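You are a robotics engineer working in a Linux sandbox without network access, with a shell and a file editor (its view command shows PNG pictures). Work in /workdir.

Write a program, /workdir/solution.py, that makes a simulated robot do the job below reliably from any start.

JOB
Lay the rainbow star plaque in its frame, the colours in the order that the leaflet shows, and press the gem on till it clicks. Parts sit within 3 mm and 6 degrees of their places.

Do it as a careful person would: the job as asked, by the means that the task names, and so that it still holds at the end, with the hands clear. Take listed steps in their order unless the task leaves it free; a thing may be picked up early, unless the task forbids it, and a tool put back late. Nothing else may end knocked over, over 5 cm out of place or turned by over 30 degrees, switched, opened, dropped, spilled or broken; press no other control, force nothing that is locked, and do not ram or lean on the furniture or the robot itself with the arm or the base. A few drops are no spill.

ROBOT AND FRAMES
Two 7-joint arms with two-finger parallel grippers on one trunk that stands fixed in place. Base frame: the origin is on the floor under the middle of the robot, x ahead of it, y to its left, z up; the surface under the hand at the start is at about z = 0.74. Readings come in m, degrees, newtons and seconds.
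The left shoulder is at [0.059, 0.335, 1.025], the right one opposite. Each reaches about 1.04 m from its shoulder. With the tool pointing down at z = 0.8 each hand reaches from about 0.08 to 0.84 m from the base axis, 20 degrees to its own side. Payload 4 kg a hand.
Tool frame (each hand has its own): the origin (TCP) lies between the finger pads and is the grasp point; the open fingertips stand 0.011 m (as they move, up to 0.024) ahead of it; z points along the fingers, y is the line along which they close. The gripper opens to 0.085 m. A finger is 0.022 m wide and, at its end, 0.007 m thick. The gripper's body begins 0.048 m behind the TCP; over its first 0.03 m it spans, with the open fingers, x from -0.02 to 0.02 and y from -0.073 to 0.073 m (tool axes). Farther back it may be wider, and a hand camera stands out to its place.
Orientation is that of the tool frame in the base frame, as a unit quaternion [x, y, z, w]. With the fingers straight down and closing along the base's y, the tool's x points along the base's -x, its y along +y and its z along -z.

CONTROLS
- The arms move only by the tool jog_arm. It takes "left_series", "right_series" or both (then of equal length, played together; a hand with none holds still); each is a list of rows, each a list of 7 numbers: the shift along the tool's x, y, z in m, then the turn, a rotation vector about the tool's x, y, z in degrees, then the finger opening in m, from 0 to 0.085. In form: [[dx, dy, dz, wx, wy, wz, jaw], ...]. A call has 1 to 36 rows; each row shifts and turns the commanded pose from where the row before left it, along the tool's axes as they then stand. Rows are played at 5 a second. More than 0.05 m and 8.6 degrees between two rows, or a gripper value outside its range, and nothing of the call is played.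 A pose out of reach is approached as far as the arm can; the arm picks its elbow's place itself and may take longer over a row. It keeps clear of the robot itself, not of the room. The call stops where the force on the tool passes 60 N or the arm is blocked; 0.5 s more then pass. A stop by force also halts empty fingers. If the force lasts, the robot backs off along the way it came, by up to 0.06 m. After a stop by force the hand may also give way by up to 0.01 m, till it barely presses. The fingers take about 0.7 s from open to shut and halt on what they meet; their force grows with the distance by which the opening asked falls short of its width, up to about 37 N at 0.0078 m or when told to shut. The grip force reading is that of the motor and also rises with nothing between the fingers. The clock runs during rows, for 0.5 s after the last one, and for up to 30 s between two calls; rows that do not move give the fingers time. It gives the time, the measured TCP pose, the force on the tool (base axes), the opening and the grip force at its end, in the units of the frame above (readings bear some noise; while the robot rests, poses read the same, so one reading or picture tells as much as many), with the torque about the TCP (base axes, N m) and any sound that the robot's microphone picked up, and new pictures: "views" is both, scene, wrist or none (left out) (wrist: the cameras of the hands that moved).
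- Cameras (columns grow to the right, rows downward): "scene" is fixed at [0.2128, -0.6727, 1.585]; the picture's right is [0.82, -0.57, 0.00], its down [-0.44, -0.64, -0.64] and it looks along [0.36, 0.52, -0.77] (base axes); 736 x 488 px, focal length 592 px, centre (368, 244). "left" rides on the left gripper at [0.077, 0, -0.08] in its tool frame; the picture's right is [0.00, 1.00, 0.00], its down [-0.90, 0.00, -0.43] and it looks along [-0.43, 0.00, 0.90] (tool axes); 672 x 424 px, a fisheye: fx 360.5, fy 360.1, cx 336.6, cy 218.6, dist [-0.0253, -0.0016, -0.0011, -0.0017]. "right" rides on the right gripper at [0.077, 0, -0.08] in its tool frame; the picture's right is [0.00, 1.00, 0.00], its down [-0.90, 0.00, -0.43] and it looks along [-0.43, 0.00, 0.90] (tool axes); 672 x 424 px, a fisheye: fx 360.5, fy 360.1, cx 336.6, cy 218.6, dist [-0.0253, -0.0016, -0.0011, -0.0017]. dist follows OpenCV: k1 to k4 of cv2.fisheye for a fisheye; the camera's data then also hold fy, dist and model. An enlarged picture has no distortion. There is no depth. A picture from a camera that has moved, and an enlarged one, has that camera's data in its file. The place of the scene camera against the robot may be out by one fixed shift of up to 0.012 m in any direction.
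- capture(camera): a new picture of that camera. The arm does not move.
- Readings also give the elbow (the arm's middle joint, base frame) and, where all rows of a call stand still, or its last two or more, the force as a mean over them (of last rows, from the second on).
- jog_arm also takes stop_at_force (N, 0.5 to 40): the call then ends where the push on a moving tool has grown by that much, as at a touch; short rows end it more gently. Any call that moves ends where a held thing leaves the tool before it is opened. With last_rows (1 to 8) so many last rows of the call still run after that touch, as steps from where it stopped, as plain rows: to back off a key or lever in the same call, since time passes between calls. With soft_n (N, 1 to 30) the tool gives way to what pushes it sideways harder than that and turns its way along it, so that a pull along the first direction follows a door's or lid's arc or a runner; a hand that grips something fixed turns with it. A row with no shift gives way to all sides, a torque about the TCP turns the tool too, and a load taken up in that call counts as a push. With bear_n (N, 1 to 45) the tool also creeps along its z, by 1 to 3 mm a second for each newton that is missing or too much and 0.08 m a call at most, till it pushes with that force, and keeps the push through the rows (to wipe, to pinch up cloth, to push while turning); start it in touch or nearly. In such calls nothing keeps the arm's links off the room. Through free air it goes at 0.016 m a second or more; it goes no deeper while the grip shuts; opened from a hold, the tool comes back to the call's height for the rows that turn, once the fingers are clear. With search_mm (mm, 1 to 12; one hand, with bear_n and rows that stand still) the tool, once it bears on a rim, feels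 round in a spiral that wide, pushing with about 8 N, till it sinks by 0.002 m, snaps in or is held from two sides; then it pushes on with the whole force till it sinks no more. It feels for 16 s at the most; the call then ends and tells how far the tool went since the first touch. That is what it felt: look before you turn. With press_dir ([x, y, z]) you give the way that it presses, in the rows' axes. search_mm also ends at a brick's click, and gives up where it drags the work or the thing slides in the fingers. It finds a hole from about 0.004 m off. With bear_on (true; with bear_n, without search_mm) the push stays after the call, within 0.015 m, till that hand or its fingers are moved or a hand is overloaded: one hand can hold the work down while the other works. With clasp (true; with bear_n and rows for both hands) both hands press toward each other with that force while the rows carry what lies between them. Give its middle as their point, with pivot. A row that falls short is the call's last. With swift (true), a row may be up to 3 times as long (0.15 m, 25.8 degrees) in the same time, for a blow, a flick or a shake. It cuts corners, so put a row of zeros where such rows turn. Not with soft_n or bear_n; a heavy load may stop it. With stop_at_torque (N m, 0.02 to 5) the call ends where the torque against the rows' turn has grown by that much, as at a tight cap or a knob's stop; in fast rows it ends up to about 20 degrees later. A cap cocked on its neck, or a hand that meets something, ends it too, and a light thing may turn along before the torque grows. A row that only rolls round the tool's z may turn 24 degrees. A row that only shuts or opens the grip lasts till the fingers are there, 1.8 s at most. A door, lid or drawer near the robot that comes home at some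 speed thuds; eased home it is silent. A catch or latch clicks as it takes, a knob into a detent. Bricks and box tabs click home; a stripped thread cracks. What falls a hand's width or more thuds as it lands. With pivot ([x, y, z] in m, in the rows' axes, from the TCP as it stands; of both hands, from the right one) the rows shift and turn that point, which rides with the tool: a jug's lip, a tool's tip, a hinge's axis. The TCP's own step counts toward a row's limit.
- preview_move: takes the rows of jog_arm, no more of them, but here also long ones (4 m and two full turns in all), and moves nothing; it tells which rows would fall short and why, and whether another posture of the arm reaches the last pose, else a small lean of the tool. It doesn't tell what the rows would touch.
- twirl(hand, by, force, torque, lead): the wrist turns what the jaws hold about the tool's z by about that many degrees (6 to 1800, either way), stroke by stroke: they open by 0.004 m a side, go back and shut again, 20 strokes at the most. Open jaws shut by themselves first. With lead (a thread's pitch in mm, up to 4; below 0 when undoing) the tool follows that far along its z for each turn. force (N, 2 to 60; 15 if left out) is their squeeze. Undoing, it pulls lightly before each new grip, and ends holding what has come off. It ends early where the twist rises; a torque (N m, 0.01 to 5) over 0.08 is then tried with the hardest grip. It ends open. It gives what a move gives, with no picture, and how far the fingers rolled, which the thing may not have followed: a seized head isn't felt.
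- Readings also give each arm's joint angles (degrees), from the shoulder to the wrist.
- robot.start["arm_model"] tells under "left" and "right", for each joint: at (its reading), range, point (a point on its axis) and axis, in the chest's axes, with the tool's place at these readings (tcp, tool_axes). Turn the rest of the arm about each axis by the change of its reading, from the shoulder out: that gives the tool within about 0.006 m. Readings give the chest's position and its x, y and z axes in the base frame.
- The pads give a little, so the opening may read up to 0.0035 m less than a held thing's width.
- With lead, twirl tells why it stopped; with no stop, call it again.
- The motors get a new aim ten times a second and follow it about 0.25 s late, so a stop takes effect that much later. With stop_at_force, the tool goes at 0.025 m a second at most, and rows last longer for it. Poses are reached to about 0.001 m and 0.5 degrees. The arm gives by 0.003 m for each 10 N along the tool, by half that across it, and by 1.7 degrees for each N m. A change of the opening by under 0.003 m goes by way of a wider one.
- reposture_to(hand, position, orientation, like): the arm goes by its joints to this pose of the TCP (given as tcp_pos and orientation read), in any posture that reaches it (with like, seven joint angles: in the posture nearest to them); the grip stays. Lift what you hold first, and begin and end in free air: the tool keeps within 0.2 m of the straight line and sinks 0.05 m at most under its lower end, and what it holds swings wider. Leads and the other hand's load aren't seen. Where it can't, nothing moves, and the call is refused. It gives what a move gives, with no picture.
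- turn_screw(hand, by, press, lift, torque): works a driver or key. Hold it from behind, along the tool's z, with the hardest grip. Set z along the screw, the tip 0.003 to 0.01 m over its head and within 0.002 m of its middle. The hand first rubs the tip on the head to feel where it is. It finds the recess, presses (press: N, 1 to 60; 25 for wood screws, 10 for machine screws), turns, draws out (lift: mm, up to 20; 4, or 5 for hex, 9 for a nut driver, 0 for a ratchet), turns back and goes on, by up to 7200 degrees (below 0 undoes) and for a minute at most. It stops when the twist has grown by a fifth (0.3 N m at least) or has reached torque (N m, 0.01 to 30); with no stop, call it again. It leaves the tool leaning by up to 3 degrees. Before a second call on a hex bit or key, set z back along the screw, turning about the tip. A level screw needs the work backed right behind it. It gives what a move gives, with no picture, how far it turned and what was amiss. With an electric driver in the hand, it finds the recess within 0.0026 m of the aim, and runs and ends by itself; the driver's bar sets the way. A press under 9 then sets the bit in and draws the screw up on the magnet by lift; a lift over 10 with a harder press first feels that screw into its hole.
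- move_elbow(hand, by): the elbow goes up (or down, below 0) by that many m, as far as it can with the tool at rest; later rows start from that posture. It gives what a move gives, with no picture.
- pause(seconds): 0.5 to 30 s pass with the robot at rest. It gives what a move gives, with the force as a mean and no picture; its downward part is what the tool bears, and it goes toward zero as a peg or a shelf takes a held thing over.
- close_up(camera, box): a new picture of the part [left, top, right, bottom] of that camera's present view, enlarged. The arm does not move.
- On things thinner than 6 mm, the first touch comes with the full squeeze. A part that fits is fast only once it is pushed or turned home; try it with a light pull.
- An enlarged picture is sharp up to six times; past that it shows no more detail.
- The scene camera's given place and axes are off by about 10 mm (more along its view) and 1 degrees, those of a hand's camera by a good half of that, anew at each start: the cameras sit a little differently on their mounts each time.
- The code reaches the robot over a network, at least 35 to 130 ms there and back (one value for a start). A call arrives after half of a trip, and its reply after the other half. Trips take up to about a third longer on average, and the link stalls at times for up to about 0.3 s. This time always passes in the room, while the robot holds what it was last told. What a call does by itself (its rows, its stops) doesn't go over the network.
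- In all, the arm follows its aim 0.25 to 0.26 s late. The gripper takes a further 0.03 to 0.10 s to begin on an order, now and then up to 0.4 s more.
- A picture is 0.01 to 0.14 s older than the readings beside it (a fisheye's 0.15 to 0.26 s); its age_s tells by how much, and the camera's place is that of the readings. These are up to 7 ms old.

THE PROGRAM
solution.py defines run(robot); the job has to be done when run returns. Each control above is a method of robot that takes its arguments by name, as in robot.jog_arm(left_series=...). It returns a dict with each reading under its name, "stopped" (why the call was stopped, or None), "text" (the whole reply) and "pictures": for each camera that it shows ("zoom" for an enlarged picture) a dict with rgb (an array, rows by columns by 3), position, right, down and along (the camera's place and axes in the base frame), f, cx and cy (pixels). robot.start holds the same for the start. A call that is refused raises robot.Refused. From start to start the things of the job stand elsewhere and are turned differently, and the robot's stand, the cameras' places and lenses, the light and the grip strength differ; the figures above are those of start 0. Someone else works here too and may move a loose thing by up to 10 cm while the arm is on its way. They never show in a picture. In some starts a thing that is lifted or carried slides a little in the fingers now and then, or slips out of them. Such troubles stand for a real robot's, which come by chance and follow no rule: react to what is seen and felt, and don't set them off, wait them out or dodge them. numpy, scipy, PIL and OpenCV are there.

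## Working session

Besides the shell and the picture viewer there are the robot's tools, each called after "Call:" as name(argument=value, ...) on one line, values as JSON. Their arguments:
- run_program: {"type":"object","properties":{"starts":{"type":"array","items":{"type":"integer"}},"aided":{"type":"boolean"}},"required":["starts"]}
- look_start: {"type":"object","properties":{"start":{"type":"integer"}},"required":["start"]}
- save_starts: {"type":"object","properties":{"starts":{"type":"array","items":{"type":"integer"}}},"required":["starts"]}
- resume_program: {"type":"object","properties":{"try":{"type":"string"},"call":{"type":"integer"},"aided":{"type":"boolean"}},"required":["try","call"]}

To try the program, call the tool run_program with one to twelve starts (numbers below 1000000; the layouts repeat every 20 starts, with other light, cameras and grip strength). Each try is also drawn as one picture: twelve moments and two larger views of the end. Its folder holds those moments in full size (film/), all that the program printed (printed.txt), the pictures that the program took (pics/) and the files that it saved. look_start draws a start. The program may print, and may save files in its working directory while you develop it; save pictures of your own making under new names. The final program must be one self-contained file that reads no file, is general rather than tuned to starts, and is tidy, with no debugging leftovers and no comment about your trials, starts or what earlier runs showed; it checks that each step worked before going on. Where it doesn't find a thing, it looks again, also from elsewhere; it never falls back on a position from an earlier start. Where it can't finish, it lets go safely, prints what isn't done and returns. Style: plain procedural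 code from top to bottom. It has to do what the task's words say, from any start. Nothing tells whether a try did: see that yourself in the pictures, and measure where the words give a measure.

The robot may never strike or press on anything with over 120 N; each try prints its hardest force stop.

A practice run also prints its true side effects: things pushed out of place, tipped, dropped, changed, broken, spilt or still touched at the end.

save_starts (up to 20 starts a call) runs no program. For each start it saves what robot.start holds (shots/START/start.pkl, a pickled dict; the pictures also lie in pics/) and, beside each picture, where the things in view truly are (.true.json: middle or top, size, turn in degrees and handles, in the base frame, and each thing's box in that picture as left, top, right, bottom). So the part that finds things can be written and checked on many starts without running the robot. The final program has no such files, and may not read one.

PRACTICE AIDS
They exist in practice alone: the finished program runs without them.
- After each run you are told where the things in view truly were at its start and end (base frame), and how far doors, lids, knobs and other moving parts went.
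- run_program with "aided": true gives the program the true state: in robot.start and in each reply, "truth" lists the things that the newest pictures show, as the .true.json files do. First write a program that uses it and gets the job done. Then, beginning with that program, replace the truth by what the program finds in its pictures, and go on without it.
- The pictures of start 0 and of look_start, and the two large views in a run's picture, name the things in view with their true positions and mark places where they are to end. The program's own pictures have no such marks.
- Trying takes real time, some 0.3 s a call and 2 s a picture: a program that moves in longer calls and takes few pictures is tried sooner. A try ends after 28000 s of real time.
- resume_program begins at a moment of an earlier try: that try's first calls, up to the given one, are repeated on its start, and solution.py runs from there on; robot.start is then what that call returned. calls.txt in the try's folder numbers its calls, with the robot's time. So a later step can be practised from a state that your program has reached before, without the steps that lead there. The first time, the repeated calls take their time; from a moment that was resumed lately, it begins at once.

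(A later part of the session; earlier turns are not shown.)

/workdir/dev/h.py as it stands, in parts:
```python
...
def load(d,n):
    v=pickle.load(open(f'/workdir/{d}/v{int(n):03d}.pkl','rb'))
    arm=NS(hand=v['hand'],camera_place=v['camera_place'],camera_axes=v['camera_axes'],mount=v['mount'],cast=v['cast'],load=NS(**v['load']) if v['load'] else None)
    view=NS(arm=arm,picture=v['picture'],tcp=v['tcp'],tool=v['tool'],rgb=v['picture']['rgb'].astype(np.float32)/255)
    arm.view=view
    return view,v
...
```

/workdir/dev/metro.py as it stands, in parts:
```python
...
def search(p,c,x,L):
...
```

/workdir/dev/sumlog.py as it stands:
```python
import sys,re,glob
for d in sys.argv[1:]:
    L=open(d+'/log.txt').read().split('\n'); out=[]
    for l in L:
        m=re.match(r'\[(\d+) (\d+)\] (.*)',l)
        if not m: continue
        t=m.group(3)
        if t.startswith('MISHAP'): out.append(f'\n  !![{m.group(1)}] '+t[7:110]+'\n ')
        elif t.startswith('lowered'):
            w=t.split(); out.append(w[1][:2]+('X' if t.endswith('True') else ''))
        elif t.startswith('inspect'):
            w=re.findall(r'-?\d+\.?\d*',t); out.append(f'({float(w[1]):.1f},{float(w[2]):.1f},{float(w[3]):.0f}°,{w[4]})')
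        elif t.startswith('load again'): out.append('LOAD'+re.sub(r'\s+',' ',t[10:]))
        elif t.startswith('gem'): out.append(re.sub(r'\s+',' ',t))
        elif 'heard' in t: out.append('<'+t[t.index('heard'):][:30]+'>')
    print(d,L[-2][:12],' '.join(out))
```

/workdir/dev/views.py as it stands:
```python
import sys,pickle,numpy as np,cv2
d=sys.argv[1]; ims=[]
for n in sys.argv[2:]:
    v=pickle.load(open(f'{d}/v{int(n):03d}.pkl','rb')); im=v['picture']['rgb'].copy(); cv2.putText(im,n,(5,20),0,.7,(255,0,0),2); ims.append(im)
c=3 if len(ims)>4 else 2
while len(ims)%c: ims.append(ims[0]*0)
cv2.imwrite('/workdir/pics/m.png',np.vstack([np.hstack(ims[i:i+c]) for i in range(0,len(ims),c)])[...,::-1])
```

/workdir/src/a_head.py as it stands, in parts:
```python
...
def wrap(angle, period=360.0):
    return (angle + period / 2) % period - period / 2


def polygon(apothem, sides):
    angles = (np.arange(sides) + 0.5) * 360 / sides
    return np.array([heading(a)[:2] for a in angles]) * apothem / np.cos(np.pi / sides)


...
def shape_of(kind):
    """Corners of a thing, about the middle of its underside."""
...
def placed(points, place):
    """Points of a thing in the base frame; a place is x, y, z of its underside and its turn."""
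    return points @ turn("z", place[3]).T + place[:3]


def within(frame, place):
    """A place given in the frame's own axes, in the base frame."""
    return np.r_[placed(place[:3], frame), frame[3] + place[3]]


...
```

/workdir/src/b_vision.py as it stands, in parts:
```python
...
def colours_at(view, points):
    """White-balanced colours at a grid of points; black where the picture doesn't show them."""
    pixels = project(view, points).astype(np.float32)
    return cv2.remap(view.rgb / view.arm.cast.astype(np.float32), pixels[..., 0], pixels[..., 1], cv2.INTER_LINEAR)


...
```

Call:
run_program(starts=[1,4,5,7,8,9], aided=true)

```text
start 1: the program ran to its end; ended at 577 s after 202 calls; force stops 0; side effects: none; picture: runs/011_start1/film.png
truly, at the start (base frame, m): plaque frame middle [0.674, -0.04, 0.759], turned 83.0 degrees; low diamond tile middle [0.478, 0.204, 0.746], turned 129.0 degrees; tall diamond tile middle [0.712, 0.161, 0.75], turned 90.0 degrees; low diamond tile middle [0.489, -0.067, 0.746], turned 38.0 degrees; tall diamond tile middle [0.633, -0.286, 0.75], turned -141.0 degrees; low diamond tile middle [0.492, 0.028, 0.746], turned -74.0 degrees; tall diamond tile middle [0.592, 0.223, 0.75], turned 15.0 degrees; low diamond tile middle [0.518, -0.233, 0.746], turned 84.0 degrees; tall diamond tile middle [0.735, -0.262, 0.75], turned 123.0 degrees; low diamond tile middle [0.645, -0.208, 0.746], turned -13.0 degrees; tall diamond tile middle [0.752, 0.249, 0.75], turned -130.0 degrees; low diamond tile middle [0.506, -0.381, 0.746], turned -171.0 degrees; tall diamond tile middle [0.482, -0.152, 0.75], turned -7.0 degrees; centre gem middle [0.578, -0.401, 0.748], turned -64.0 degrees; faceted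 bead middle [0.559, 0.374, 0.76], turned -90.0 degrees; large bead middle [0.609, 0.374, 0.763], turned -90.0 degrees
truly, at the end (base frame, m): plaque frame middle [0.678, -0.04, 0.759], turned 82.0 degrees; low diamond tile middle [0.63, -0.003, 0.756], turned 52.0 degrees; tall diamond tile middle [0.713, -0.045, 0.76], turned 171.0 degrees; low diamond tile middle [0.669, -0.1, 0.756], turned -8.0 degrees; tall diamond tile middle [0.691, -0.073, 0.76], turned -68.0 degrees; low diamond tile middle [0.725, -0.078, 0.756], turned -128.0 degrees; tall diamond tile middle [0.655, -0.068, 0.76], turned 52.0 degrees; low diamond tile middle [0.622, -0.062, 0.756], turned 112.0 degrees; tall diamond tile middle [0.643, -0.035, 0.76], turned 171.0 degrees; low diamond tile middle [0.734, -0.018, 0.756], turned -68.0 degrees; tall diamond tile middle [0.664, -0.007, 0.76], turned -68.0 degrees; low diamond tile middle [0.686, 0.02, 0.756], turned 172.0 degrees; tall diamond tile middle [0.7, -0.013, 0.76], turned 51.0 degrees; centre gem middle [0.678, -0.04, 0.779], turned -72.0 degrees; faceted bead middle [0.559, 0.374, 0.76], turned -90.0 degrees; round bead middle [0.559, 0.426, 0.76], turned -90.0 degrees

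start 4: the program ran to its end; ended at 537 s after 193 calls; force stops 0; side effects: none; picture: runs/011_start4/film.png
truly, at the start (base frame, m): plaque frame middle [0.622, -0.106, 0.759], turned -96.0 degrees; low diamond tile middle [0.444, 0.004, 0.746], turned -174.0 degrees; tall diamond tile middle [0.427, -0.107, 0.75], turned -57.0 degrees; low diamond tile middle [0.617, 0.045, 0.746], turned -89.0 degrees; tall diamond tile middle [0.692, -0.37, 0.75], turned 47.0 degrees; low diamond tile middle [0.56, 0.054, 0.746], turned 93.0 degrees; tall diamond tile middle [0.533, 0.165, 0.75], turned 12.0 degrees; low diamond tile middle [0.578, -0.27, 0.746], turned 72.0 degrees; tall diamond tile middle [0.492, -0.288, 0.75], turned 12.0 degrees; low diamond tile middle [0.656, -0.257, 0.746], turned 3.0 degrees; tall diamond tile middle [0.636, 0.207, 0.75], turned 11.0 degrees; low diamond tile middle [0.498, -0.362, 0.746], turned 162.0 degrees; tall diamond tile middle [0.331, -0.277, 0.75], turned 156.0 degrees; centre gem middle [0.374, -0.196, 0.748], turned 130.0 degrees; faceted bead middle [0.509, 0.324, 0.76], turned -90.0 degrees; large bead middle [0.559, 0.324, 0.763], turned -90.0 degrees
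truly, at the end (base frame, m): plaque frame middle [0.621, -0.106, 0.759], turned -96.0 degrees; low diamond tile middle [0.572, -0.07, 0.756], turned -126.0 degrees; tall diamond tile middle [0.656, -0.11, 0.76], turned -6.0 degrees; low diamond tile middle [0.676, -0.082, 0.756], turned -66.0 degrees; tall diamond tile middle [0.635, -0.139, 0.76], turned 113.0 degrees; low diamond tile middle [0.669, -0.142, 0.756], turned 54.0 degrees; tall diamond tile middle [0.599, -0.135, 0.76], turned -126.0 degrees; low diamond tile middle [0.565, -0.13, 0.756], turned 114.0 degrees; tall diamond tile middle [0.585, -0.102, 0.76], turned -6.0 degrees; low diamond tile middle [0.614, -0.166, 0.756], turned -6.0 degrees; tall diamond tile middle [0.606, -0.073, 0.76], turned -66.0 degrees; low diamond tile middle [0.627, -0.046, 0.756], turned 174.0 degrees; tall diamond tile middle [0.641, -0.078, 0.76], turned 54.0 degrees; centre gem middle [0.621, -0.106, 0.779], turned 130.0 degrees; faceted bead middle [0.509, 0.324, 0.76], turned -90.0 degrees; thumb nut middle [0.484, -0.515, 0.745], turned -90.0 degrees

start 5: the program ran to its end; ended at 518 s after 193 calls; force stops 0; side effects: none; picture: runs/011_start5/film.png
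truly, at the start (base frame, m): plaque frame middle [0.664, -0.08, 0.759], turned -90.0 degrees; low diamond tile middle [0.524, -0.043, 0.746], turned 101.0 degrees; tall diamond tile middle [0.712, 0.081, 0.75], turned 98.0 degrees; low diamond tile middle [0.516, 0.096, 0.746], turned -137.0 degrees; tall diamond tile middle [0.428, -0.019, 0.75], turned 19.0 degrees; low diamond tile middle [0.395, 0.109, 0.746], turned 154.0 degrees; tall diamond tile middle [0.626, 0.219, 0.75], turned -103.0 degrees; low diamond tile middle [0.606, -0.323, 0.746], turned 168.0 degrees; tall diamond tile middle [0.779, -0.345, 0.75], turned -93.0 degrees; low diamond tile middle [0.616, 0.071, 0.746], turned 164.0 degrees; tall diamond tile middle [0.711, 0.197, 0.75], turned -3.0 degrees; low diamond tile middle [0.695, -0.243, 0.746], turned 14.0 degrees; tall diamond tile middle [0.521, -0.26, 0.75], turned 170.0 degrees; centre gem middle [0.511, -0.134, 0.748], turned -140.0 degrees; faceted bead middle [0.559, 0.324, 0.76], turned -90.0 degrees; large bead middle [0.609, 0.324, 0.763], turned -90.0 degrees
truly, at the end (base frame, m): plaque frame middle [0.661, -0.079, 0.759], turned -89.0 degrees; low diamond tile middle [0.713, -0.048, 0.756], turned 121.0 degrees; tall diamond tile middle [0.696, -0.079, 0.76], turned 1.0 degrees; low diamond tile middle [0.609, -0.11, 0.756], turned 121.0 degrees; tall diamond tile middle [0.68, -0.11, 0.76], turned -59.0 degrees; low diamond tile middle [0.66, -0.019, 0.756], turned -179.0 degrees; tall diamond tile middle [0.644, -0.111, 0.76], turned -119.0 degrees; low diamond tile middle [0.608, -0.05, 0.756], turned -119.0 degrees; tall diamond tile middle [0.626, -0.08, 0.76], turned 2.0 degrees; low diamond tile middle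 [0.714, -0.109, 0.756], turned 61.0 degrees; tall diamond tile middle [0.642, -0.048, 0.76], turned -59.0 degrees; low diamond tile middle [0.662, -0.14, 0.756], turned 1.0 degrees; tall diamond tile middle [0.678, -0.049, 0.76], turned 60.0 degrees; centre gem middle [0.661, -0.079, 0.779], turned -141.0 degrees; round bead middle [0.559, 0.376, 0.76], turned -90.0 degrees; faceted bead middle [0.559, 0.324, 0.76], turned -90.0 degrees

start 7: the program ran to its end; ended at 547 s after 193 calls; force stops 0; side effects: none; picture: runs/011_start7/film.png
truly, at the start (base frame, m): plaque frame middle [0.664, -0.13, 0.759], turned -90.0 degrees; low diamond tile middle [0.61, 0.025, 0.746], turned -93.0 degrees; tall diamond tile middle [0.36, -0.064, 0.75], turned -127.0 degrees; low diamond tile middle [0.742, 0.01, 0.746], turned -169.0 degrees; tall diamond tile middle [0.607, -0.351, 0.75], turned 80.0 degrees; low diamond tile middle [0.545, 0.128, 0.746], turned 145.0 degrees; tall diamond tile middle [0.706, 0.093, 0.75], turned -65.0 degrees; low diamond tile middle [0.456, -0.166, 0.746], turned -60.0 degrees; tall diamond tile middle [0.516, -0.403, 0.75], turned 164.0 degrees; low diamond tile middle [0.704, -0.296, 0.746], turned 161.0 degrees; tall diamond tile middle [0.804, 0.196, 0.75], turned 136.0 degrees; low diamond tile middle [0.783, -0.381, 0.746], turned 29.0 degrees; tall diamond tile middle [0.532, -0.251, 0.75], turned -96.0 degrees; centre gem middle [0.547, -0.114, 0.748], turned 109.0 degrees; letter k block middle [0.634, -0.505, 0.753], turned -90.0 degrees; thumb nut middle [0.534, -0.565, 0.745], turned -90.0 degrees
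truly, at the end (base frame, m): plaque frame middle [0.662, -0.131, 0.759], turned -89.0 degrees; low diamond tile middle [0.714, -0.099, 0.756], turned -59.0 degrees; tall diamond tile middle [0.698, -0.13, 0.76], turned -179.0 degrees; low diamond tile middle [0.715, -0.16, 0.756], turned -119.0 degrees; tall diamond tile middle [0.681, -0.161, 0.76], turned 121.0 degrees; low diamond tile middle [0.661, -0.07, 0.756], turned -179.0 degrees; tall diamond tile middle [0.645, -0.161, 0.76], turned -119.0 degrees; low diamond tile middle [0.61, -0.162, 0.756], turned -59.0 degrees; tall diamond tile middle [0.626, -0.131, 0.76], turned -179.0 degrees; low diamond tile middle [0.663, -0.191, 0.756], turned -179.0 degrees; tall diamond tile middle [0.644, -0.1, 0.76], turned 122.0 degrees; low diamond tile middle [0.609, -0.101, 0.756], turned 61.0 degrees; tall diamond tile middle [0.679, -0.099, 0.76], turned -119.0 degrees; centre gem middle [0.662, -0.131, 0.779], turned 110.0 degrees; round bead middle [0.559, 0.326, 0.76], turned -90.0 degrees; end knob middle [0.554, 0.445, 0.747], turned -90.0 degrees

start 8: the program ran to its end; ended at 2405 s after 660 calls; force stops 0; side effects: none; picture: runs/011_start8/film.png
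truly, at the start (base frame, m): plaque frame middle [0.694, 0.097, 0.759], turned -98.0 degrees; low diamond tile middle [0.444, 0.166, 0.746], turned -14.0 degrees; tall diamond tile middle [0.485, 0.264, 0.75], turned -86.0 degrees; low diamond tile middle [0.443, 0.062, 0.746], turned 99.0 degrees; tall diamond tile middle [0.565, -0.225, 0.75], turned -37.0 degrees; low diamond tile middle [0.59, 0.365, 0.746], turned -91.0 degrees; tall diamond tile middle [0.609, 0.26, 0.75], turned -145.0 degrees; low diamond tile middle [0.702, -0.098, 0.746], turned 97.0 degrees; tall diamond tile middle [0.858, -0.252, 0.75], turned 179.0 degrees; low diamond tile middle [0.389, -0.008, 0.746], turned 178.0 degrees; tall diamond tile middle [0.744, 0.334, 0.75], turned -115.0 degrees; low diamond tile middle [0.772, -0.176, 0.746], turned -68.0 degrees; tall diamond tile middle [0.555, -0.047, 0.75], turned -99.0 degrees; centre gem middle [0.515, 0.136, 0.748], turned -93.0 degrees; faceted bead middle [0.559, 0.474, 0.76], turned -90.0 degrees; large bead middle [0.609, 0.474, 0.763], turned -90.0 degrees
truly, at the end (base frame, m): plaque frame middle [0.695, 0.099, 0.759], turned -99.0 degrees; low diamond tile middle [0.638, 0.078, 0.756], turned 111.0 degrees; tall diamond tile middle [0.73, 0.093, 0.76], turned -10.0 degrees; low diamond tile middle [0.742, 0.06, 0.756], turned 51.0 degrees; tall diamond tile middle [0.708, 0.065, 0.76], turned -70.0 degrees; low diamond tile middle [0.648, 0.137, 0.756], turned -129.0 degrees; tall diamond tile middle [0.655, 0.119, 0.773], turned -124.0 degrees; low diamond tile middle [0.751, 0.12, 0.756], turned 111.0 degrees; tall diamond tile middle [0.858, -0.252, 0.75], turned 179.0 degrees; low diamond tile middle [0.705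, 0.158, 0.756], turned 171.0 degrees; tall diamond tile middle [0.744, 0.334, 0.75], turned -115.0 degrees; low diamond tile middle [0.685, 0.039, 0.756], turned -9.0 degrees; tall diamond tile middle [0.555, -0.047, 0.75], turned -99.0 degrees; centre gem middle [0.509, 0.14, 0.748], turned -95.0 degrees; thumb nut middle [0.534, -0.365, 0.745], turned -90.0 degrees; faceted bead middle [0.559, 0.474, 0.76], turned -90.0 degrees

start 9: the program ran to its end; ended at 620 s after 216 calls; force stops 0; side effects: none; picture: runs/011_start9/film.png
truly, at the start (base frame, m): plaque frame middle [0.715, 0.05, 0.759], turned -67.0 degrees; low diamond tile middle [0.488, 0.145, 0.746], turned 172.0 degrees; tall diamond tile middle [0.618, 0.257, 0.75], turned -119.0 degrees; low diamond tile middle [0.718, 0.24, 0.746], turned -113.0 degrees; tall diamond tile middle [0.494, -0.008, 0.75], turned -40.0 degrees; low diamond tile middle [0.491, 0.214, 0.746], turned -4.0 degrees; tall diamond tile middle [0.887, 0.27, 0.75], turned 22.0 degrees; low diamond tile middle [0.521, -0.186, 0.746], turned -177.0 degrees; tall diamond tile middle [0.432, -0.118, 0.75], turned 169.0 degrees; low diamond tile middle [0.673, -0.204, 0.746], turned 10.0 degrees; tall diamond tile middle [0.804, 0.341, 0.75], turned -5.0 degrees; low diamond tile middle [0.505, -0.279, 0.746], turned 114.0 degrees; tall diamond tile middle [0.714, -0.111, 0.75], turned -10.0 degrees; centre gem middle [0.52, 0.065, 0.748], turned 20.0 degrees; faceted bead middle [0.609, 0.424, 0.76], turned -90.0 degrees; large bead middle [0.659, 0.424, 0.763], turned -90.0 degrees
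truly, at the end (base frame, m): plaque frame middle [0.71, 0.049, 0.759], turned -67.0 degrees; low diamond tile middle [0.77, 0.041, 0.756], turned -97.0 degrees; tall diamond tile middle [0.743, 0.063, 0.76], turned -157.0 degrees; low diamond tile middle [0.747, 0.097, 0.756], turned 143.0 degrees; tall diamond tile middle [0.739, 0.027, 0.76], turned -37.0 degrees; low diamond tile middle [0.734, -0.007, 0.756], turned 23.0 degrees; tall diamond tile middle [0.705, 0.013, 0.76], turned 83.0 degrees; low diamond tile middle [0.65, 0.056, 0.756], turned -97.0 degrees; tall diamond tile middle [0.677, 0.035, 0.76], turned -157.0 degrees; low diamond tile middle [0.674, 0.001, 0.756], turned -37.0 degrees; tall diamond tile middle [0.682, 0.07, 0.76], turned -37.0 degrees; low diamond tile middle [0.686, 0.104, 0.756], turned -157.0 degrees; tall diamond tile middle [0.714, 0.084, 0.76], turned 83.0 degrees; centre gem middle [0.71, 0.049, 0.779], turned 44.0 degrees; thumb nut middle [0.584, -0.415, 0.745], turned -90.0 degrees; faceted bead middle [0.609, 0.424, 0.76], turned -90.0 degrees
```

```bash
cd /workdir && python3 dev/sumlog.py runs/011_start*
```

```text
runs/011_start1 [200 577]    LOAD [ 0.848 -0.463 -0.565 -0.019 -2.034 -0.327] 0.94 wh (-0.3,0.4,0°,0.95) 
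  !![36] the fingers didn't close on the part
  wh (-0.2,0.0,0°,1.0) wh (-0.8,0.3,0°,1.0) wh (-0.1,-0.6,0°,1.0) wh (0.0,-0.6,0°,1.0) wh (0.7,-0.0,-0°,1.0) re (1.3,0.1,1°,0.89) or (0.9,-0.3,0°,0.97) ye (1.2,-0.2,0°,0.98) gr (1.5,-0.2,0°,0.96) bl (1.3,0.2,0°,1.0) pu (0.6,-0.2,0°,0.88) gem [ 0.215 -0.315 5.723] False gem [-0.016 -0.39 0.253] False <heard: snap> gem 10 [ 0.284 -0.29 -0.647] True
runs/011_start4 [191 537]    wh (-0.3,0.4,0°,1.0) wh (-0.5,0.3,0°,1.0) wh (-0.5,0.1,0°,1.0) wh (-0.5,-0.4,0°,1.0) 
  !![75] the fingers didn't close on the part
  wh (0.5,0.2,0°,1.0) wh (0.5,0.3,-0°,1.0) re (0.9,0.6,-0°,1.0) or (0.7,0.3,-1°,1.0) ye (1.0,0.2,-0°,1.0) gr (0.8,-0.1,-0°,0.94) bl (1.1,-0.3,1°,0.95) pu (1.1,0.0,-0°,0.97) <heard: snap|stopped in row 15 > gem [-0.761 0.466 -0.122] True
runs/011_start5 [191 518]    wh (-0.4,0.1,-0°,1.0) wh (0.2,0.0,-0°,1.0) wh (-0.6,0.5,0°,1.0) wh (-0.5,0.2,-0°,1.0) wh (-0.4,-0.4,-0°,1.0) wh (0.0,-0.0,0°,1.0) re (0.6,0.5,0°,1.0) or (1.6,0.0,-0°,0.98) ye (0.9,0.5,-0°,1.0) gr (0.3,-0.1,1°,0.91) bl (1.5,0.2,0°,1.0) puX pu (1.1,0.3,-0°,0.97) gem [0.332 0.158 5.128] False <heard: snap|stopped in row 15 > gem [0.207 0.143 0.183] True
runs/011_start7 [191 546]    wh (-0.3,0.1,-0°,1.0) wh (-0.1,0.4,0°,0.97) wh (-0.5,-0.2,-0°,1.0) wh (0.2,-0.4,0°,1.0) wh (-0.3,-0.3,-0°,1.0) wh (0.3,-0.3,0°,1.0) re (2.1,-0.1,-0°,0.98) or (1.7,0.2,0°,0.98) yeX (0.4,-0.4,-0°,0.98) 
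  !![138] the fingers didn't close on the part
  gr (0.6,0.5,-1°,0.89) bl (1.0,-0.1,0°,0.97) pu (1.7,0.3,-1°,0.92) <heard: snap|stopped in row 15 > gem [-0.225 -0.015 -0.144] True
runs/011_start8 [658 2405]   wh (0.4,-0.2,0°,1.0) LOAD [ 0.483 0.042 -1.884 0.023 -5.096 -1.576] 0.79 wh (-0.3,-0.3,0°,1.0) wh (0.3,-0.7,-0°,1.0) 
  !![64] the left hand didn't get there: stopped in row 10 (left hand): the held thing left the tool; the comman
  wh (0.2,0.3,0°,1.0) 
  !![86] the left hand didn't get there: stopped in row 9 (left hand): the held thing left the tool; the command
  wh (-0.1,-0.2,-0°,1.0) wh (-0.1,-0.0,0°,1.0) re (1.8,0.4,-0°,0.98) or (1.7,0.3,-0°,1.0) 
  !![145] the left hand didn't get there: stopped in row 11 (left hand): the held thing left the tool; the comman
  
  !![171] no yellow part is to be seen
  
  !![198] no yellow part is to be seen
  
  !![225] no yellow part is to be seen
  
  !![252] no yellow part is to be seen
  
  !![279] no yellow part is to be seen
  
  !![306] no yellow part is to be seen
  
  !![333] no yellow part is to be seen
  
  !![360] no yellow part is to be seen
  
  !![387] no yellow part is to be seen
  
  !![414] no yellow part is to be seen
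  
  !![441] no yellow part is to be seen
  
  !![468] no yellow part is to be seen
  
  !![495] no yellow part is to be seen
  
  !![522] no yellow part is to be seen
  
  !![549] no yellow part is to be seen
  
  !![576] no yellow part is to be seen
  
  !![603] no yellow part is to be seen
  
  !![630] no yellow part is to be seen
  
  !![657] no yellow part is to be seen
 
runs/011_start9 [214 620]    wh (0.3,-0.1,-0°,1.0) wh (-0.5,0.4,0°,1.0) wh (0.3,0.0,0°,1.0) wh (-0.3,0.2,0°,1.0) whX (-0.3,-0.4,0°,1.0) 
  !![90] the left hand didn't get there: stopped in row 9 (left hand): the held thing left the tool; the command
  wh (-0.4,0.3,1°,1.0) re (0.8,0.5,-1°,0.98) 
  !![126] the fingers didn't close on the part
  or (2.3,-0.2,0°,0.98) ye (0.5,-0.3,-0°,0.98) gr (0.7,0.2,0°,0.9) bl (1.0,0.1,1°,0.98) pu (0.8,0.4,1°,0.98) <heard: snap|stopped in row 15 > gem [-0.061 -0.265 -0.342] True
```

```bash
cd /workdir && for s in 8 9; do grep -B3 -A4 "MISHAP.*left the tool" runs/011_start$s/log.txt | grep "  mv" | sed 's/F \[.*ez [0-9.]*//' | cut -c1-140; done; grep -B8 "whX\|lowered white.*True" runs/011_start9/log.txt | tail -3 | cut -c1-150; cat runs/011_start8/calls.txt | sed -n 145,149p | cut -c1-200
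```

```text
[63 227]   mv l [ 0.445  0.166  0.814 16.115  0.   ] [ 0.4  0.7 -0.2] [ 0.1  0.1 -0.1] w 0.0339    
[64 230]   mv l [  0.646   0.073   0.815 142.317  -0.098] [-116.7   54.    -0.5] [  0.    0.2 -73.5] w 0.0   VIEW25 stopped in row 10 (left 
[65 231]   mv l [ 0.529  0.127  0.815 68.81  -0.03 ] [ 0.   0.1 -0.3] [-0.   0.2 -0. ] w 0.0078    
[66 233]   mv l [ 0.529  0.127  0.9   68.81  -0.03 ] [ 0.1  0.3 -0.5] [-0.   0.1  0. ] w 0.0078    
[67 234]   mv l [ 0.529  0.127  0.9   68.81  -0.03 ] [ 0.1  0.3 -0.7] [-0.   0.1  0. ] w 0.0852   VIEW26 
[85 279]   mv l [  0.59    0.365   0.814 118.965   0.   ] [0.2 0.5 0.6] [-0.1  0.1 -0.3] w 0.034    
[86 282]   mv l [ 0.652  0.129  0.815 81.631 -0.117] [-9.5 30.9 -0.4] [-0.   0.2  4.5] w 0.0   VIEW31 stopped in row 9 (left hand): the held
[87 282]   mv l [ 0.642  0.16   0.815 86.111 -0.167] [1.3 2.8 0.1] [0.2 0.2 0.3] w 0.0078    
[88 284]   mv l [ 0.642  0.16   0.9   86.111 -0.167] [-0.2  2.5  0.8] [ 0.2 -0.2  0.3] w 0.0078    
[89 286]   mv l [ 0.642  0.16   0.9   86.111 -0.167] [-0.2  2.6  0.6] [ 0.2 -0.2  0.3] w 0.0851   VIEW32 
[144 420]   mv l [  0.603   0.262   0.822 185.153   0.   ] [0.  0.2 0. ] [0.1 0.  0.1] w 0.0342    
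[145 423]   mv l [  0.669   0.071   0.823 200.645   0.   ] [-2.4  4.2  0.1] [-0.1  0.3 -0.5] w 0.0   VIEW46 stopped in row 11 (left hand): t
[146 424]   mv l [  0.667   0.075   0.823 200.148   0.338] [0.4 0.5 0.4] [ 0.1  0.  -0. ] w 0.0077    
[147 426]   mv l [  0.667   0.075   0.9   200.148   0.338] [0.3 1.1 1.3] [ 0.1  0.  -0. ] w 0.0077    
[148 428]   mv l [  0.667   0.075   0.9   200.148   0.338] [0.5 0.2 0.3] [ 0.1  0.  -0. ] w 0.0851   VIEW47 
[89 298]   mv l [  0.503  -0.277   0.816 -35.625  12.   ] [ 0.7 -2.   0.7] [-0.2  0.4 -0.1] w 0.034    
[90 301]   mv l [ 0.689  0.1    0.817 52.397 11.937] [ -84.4 -171.6    1.4] [  0.3  -0.2 -41.3] w 0.0   VIEW31 stopped in row 9 (left hand):
[91 302]   mv l [ 0.605 -0.071  0.818 11.098 12.242] [-3.2 -4.1  0. ] [-0.   0.4 -0.4] w 0.0081    
[92 304]   mv l [ 0.605 -0.071  0.9   11.098 12.242] [-2.2 -2.7  0.5] [-0.   0.4 -0.4] w 0.0081    
[93 305]   mv l [ 0.605 -0.071  0.9   11.098 12.242] [-2.2 -2.6  0.2] [-0.   0.4 -0.4] w 0.0853   VIEW32 
[77 265]   mv r [   0.657    0.052    0.797 -127.327   -7.281] [0.5 0.2 0.4] [-0.1  0.1  0.2] w 0.0342 F [-0.2, -0.6, 0.2] j7 13.7 ez 1.2029   
[78 268]   mv r [   0.657    0.052    0.781 -127.327   -7.281] [-0.7  0.   0. ] [-0.1  0.1  0.2] w 0.0342 F [0.9, 0.6, 0.5] j7 13.5 ez 1.196 {'stop_at
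[78 268] lowered white (np.float64(0.0), np.float64(0.0)) 1.9 1.9 [-0.745  0.003  1.876] True
145 418.7 s jog_arm
146 420.5 s jog_arm
147 423.2 s jog_arm
148 424.1 s jog_arm
149 425.9 s jog_arm
```

```bash
cd /workdir/dev && cat > t7.py <<'E'
from h import *
import glob,re
np.set_printoptions(suppress=True,precision=2,linewidth=200)
for d in sorted(glob.glob('/workdir/runs/01[01]_start*'))[1:]:
    L=open(d+'/log.txt').read(); d=d[9:]
    m=re.search(r'VIEW(\d+)[^\n]*\n[^\n]*frame[^\n]*\n[^\n]*inspect (yellow|orange)(?![\s\S]*inspect yellow)',L)
    if not m: continue
    view,v=load(d,m.group(1)); fr=v['frame']; out=[]
    def stat(name,pts):
        c=S.colours_at(view,pts[None]); h=cv2.cvtColor(c,cv2.COLOR_RGB2HSV)[0]; h=h[h[:,2]>0.05]
        hh=S.wrap(h[:,0]) if name not in('wh','tab') else h[:,2]*100
        out.append(f"{name} {np.percentile(hh,5):.0f}-{np.percentile(hh,95):.0f} s{np.percentile(h[:,1],5):.2f}-{np.percentile(h[:,1],95):.2f}")
    for s in v['slots']:
        top=(S.shape_of('red')[0][None]*np.linspace(.1,.8,8)[:,None,None]).reshape(-1,3); 
        if s['kind'] in('red','orange','yellow'): top[:,2]=.021; stat(s['kind'][:2],S.placed(top,S.within(fr,s['place'])))
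        if s['kind']=='blue': top[:,2]=0; stat('floor',S.placed(top,S.within(fr,s['place'])))
        if s['kind']=='white' and s['angle']==-90: top[:,2]=.013; stat('wh',S.placed(top*[.7,.7,1],S.within(fr,s['place'])))
    stat('rim',S.placed(np.c_[S.polygon(.078,6),np.full(6,.015)],fr))
    stat('tab',S.placed(np.c_[S.polygon(.11,24),np.full(24,0)],fr))
    print(d[-7:],' | '.join(out))
E
python3 t7.py; python3 views.py ../runs/011_start8 46 47 31 32
```

```text
_start2 wh 84-95 s0.07-0.09 | re -0-1 s0.63-0.66 | or 25-25 s0.71-0.76 | ye 45-47 s0.70-0.77 | floor 30-32 s0.51-0.54 | rim 20-23 s0.13-0.45 | tab 46-74 s0.00-0.03
_start3 wh 68-77 s0.08-0.10 | re -1-0 s0.65-0.68 | or 24-25 s0.74-0.76 | ye 46-46 s0.73-0.76 | floor 30-32 s0.51-0.54 | rim 20-24 s0.24-0.46 | tab 57-67 s0.00-0.02
_start1 wh 73-89 s0.08-0.10 | re -0-1 s0.58-0.61 | or 23-25 s0.68-0.71 | ye 46-47 s0.71-0.76 | floor 31-33 s0.49-0.53 | rim 20-23 s0.29-0.47 | tab 60-70 s0.00-0.02
_start4 wh 69-84 s0.07-0.09 | re -1-0 s0.57-0.61 | or 24-25 s0.70-0.72 | ye 46-47 s0.73-0.77 | floor 31-33 s0.52-0.54 | rim 20-23 s0.34-0.43 | tab 56-63 s0.00-0.02
_start5 wh 69-77 s0.07-0.09 | re 0-1 s0.57-0.60 | or 25-26 s0.60-0.65 | ye 47-48 s0.67-0.75 | floor 31-34 s0.51-0.53 | rim 21-24 s0.30-0.45 | tab 50-60 s0.00-0.08
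_start7 wh 82-87 s0.04-0.07 | re -1-0 s0.51-0.54 | or 27-29 s0.49-0.56 | ye 49-52 s0.56-0.68 | floor 32-34 s0.49-0.50 | rim 20-24 s0.25-0.42 | tab 40-78 s0.00-0.07
_start8 wh 70-76 s0.07-0.08 | re -1-0 s0.59-0.62 | or 23-24 s0.69-0.71 | ye 30-32 s0.47-0.53 | floor 30-33 s0.51-0.59 | rim 19-23 s0.20-0.44 | tab 31-64 s0.00-0.04
_start9 wh 83-96 s0.04-0.09 | re -1-0 s0.59-0.61 | or 28-30 s0.64-0.69 | ye 46-52 s0.69-0.74 | floor 32-33 s0.49-0.54 | rim 19-22 s0.30-0.42 | tab 53-81 s0.00-0.07
```

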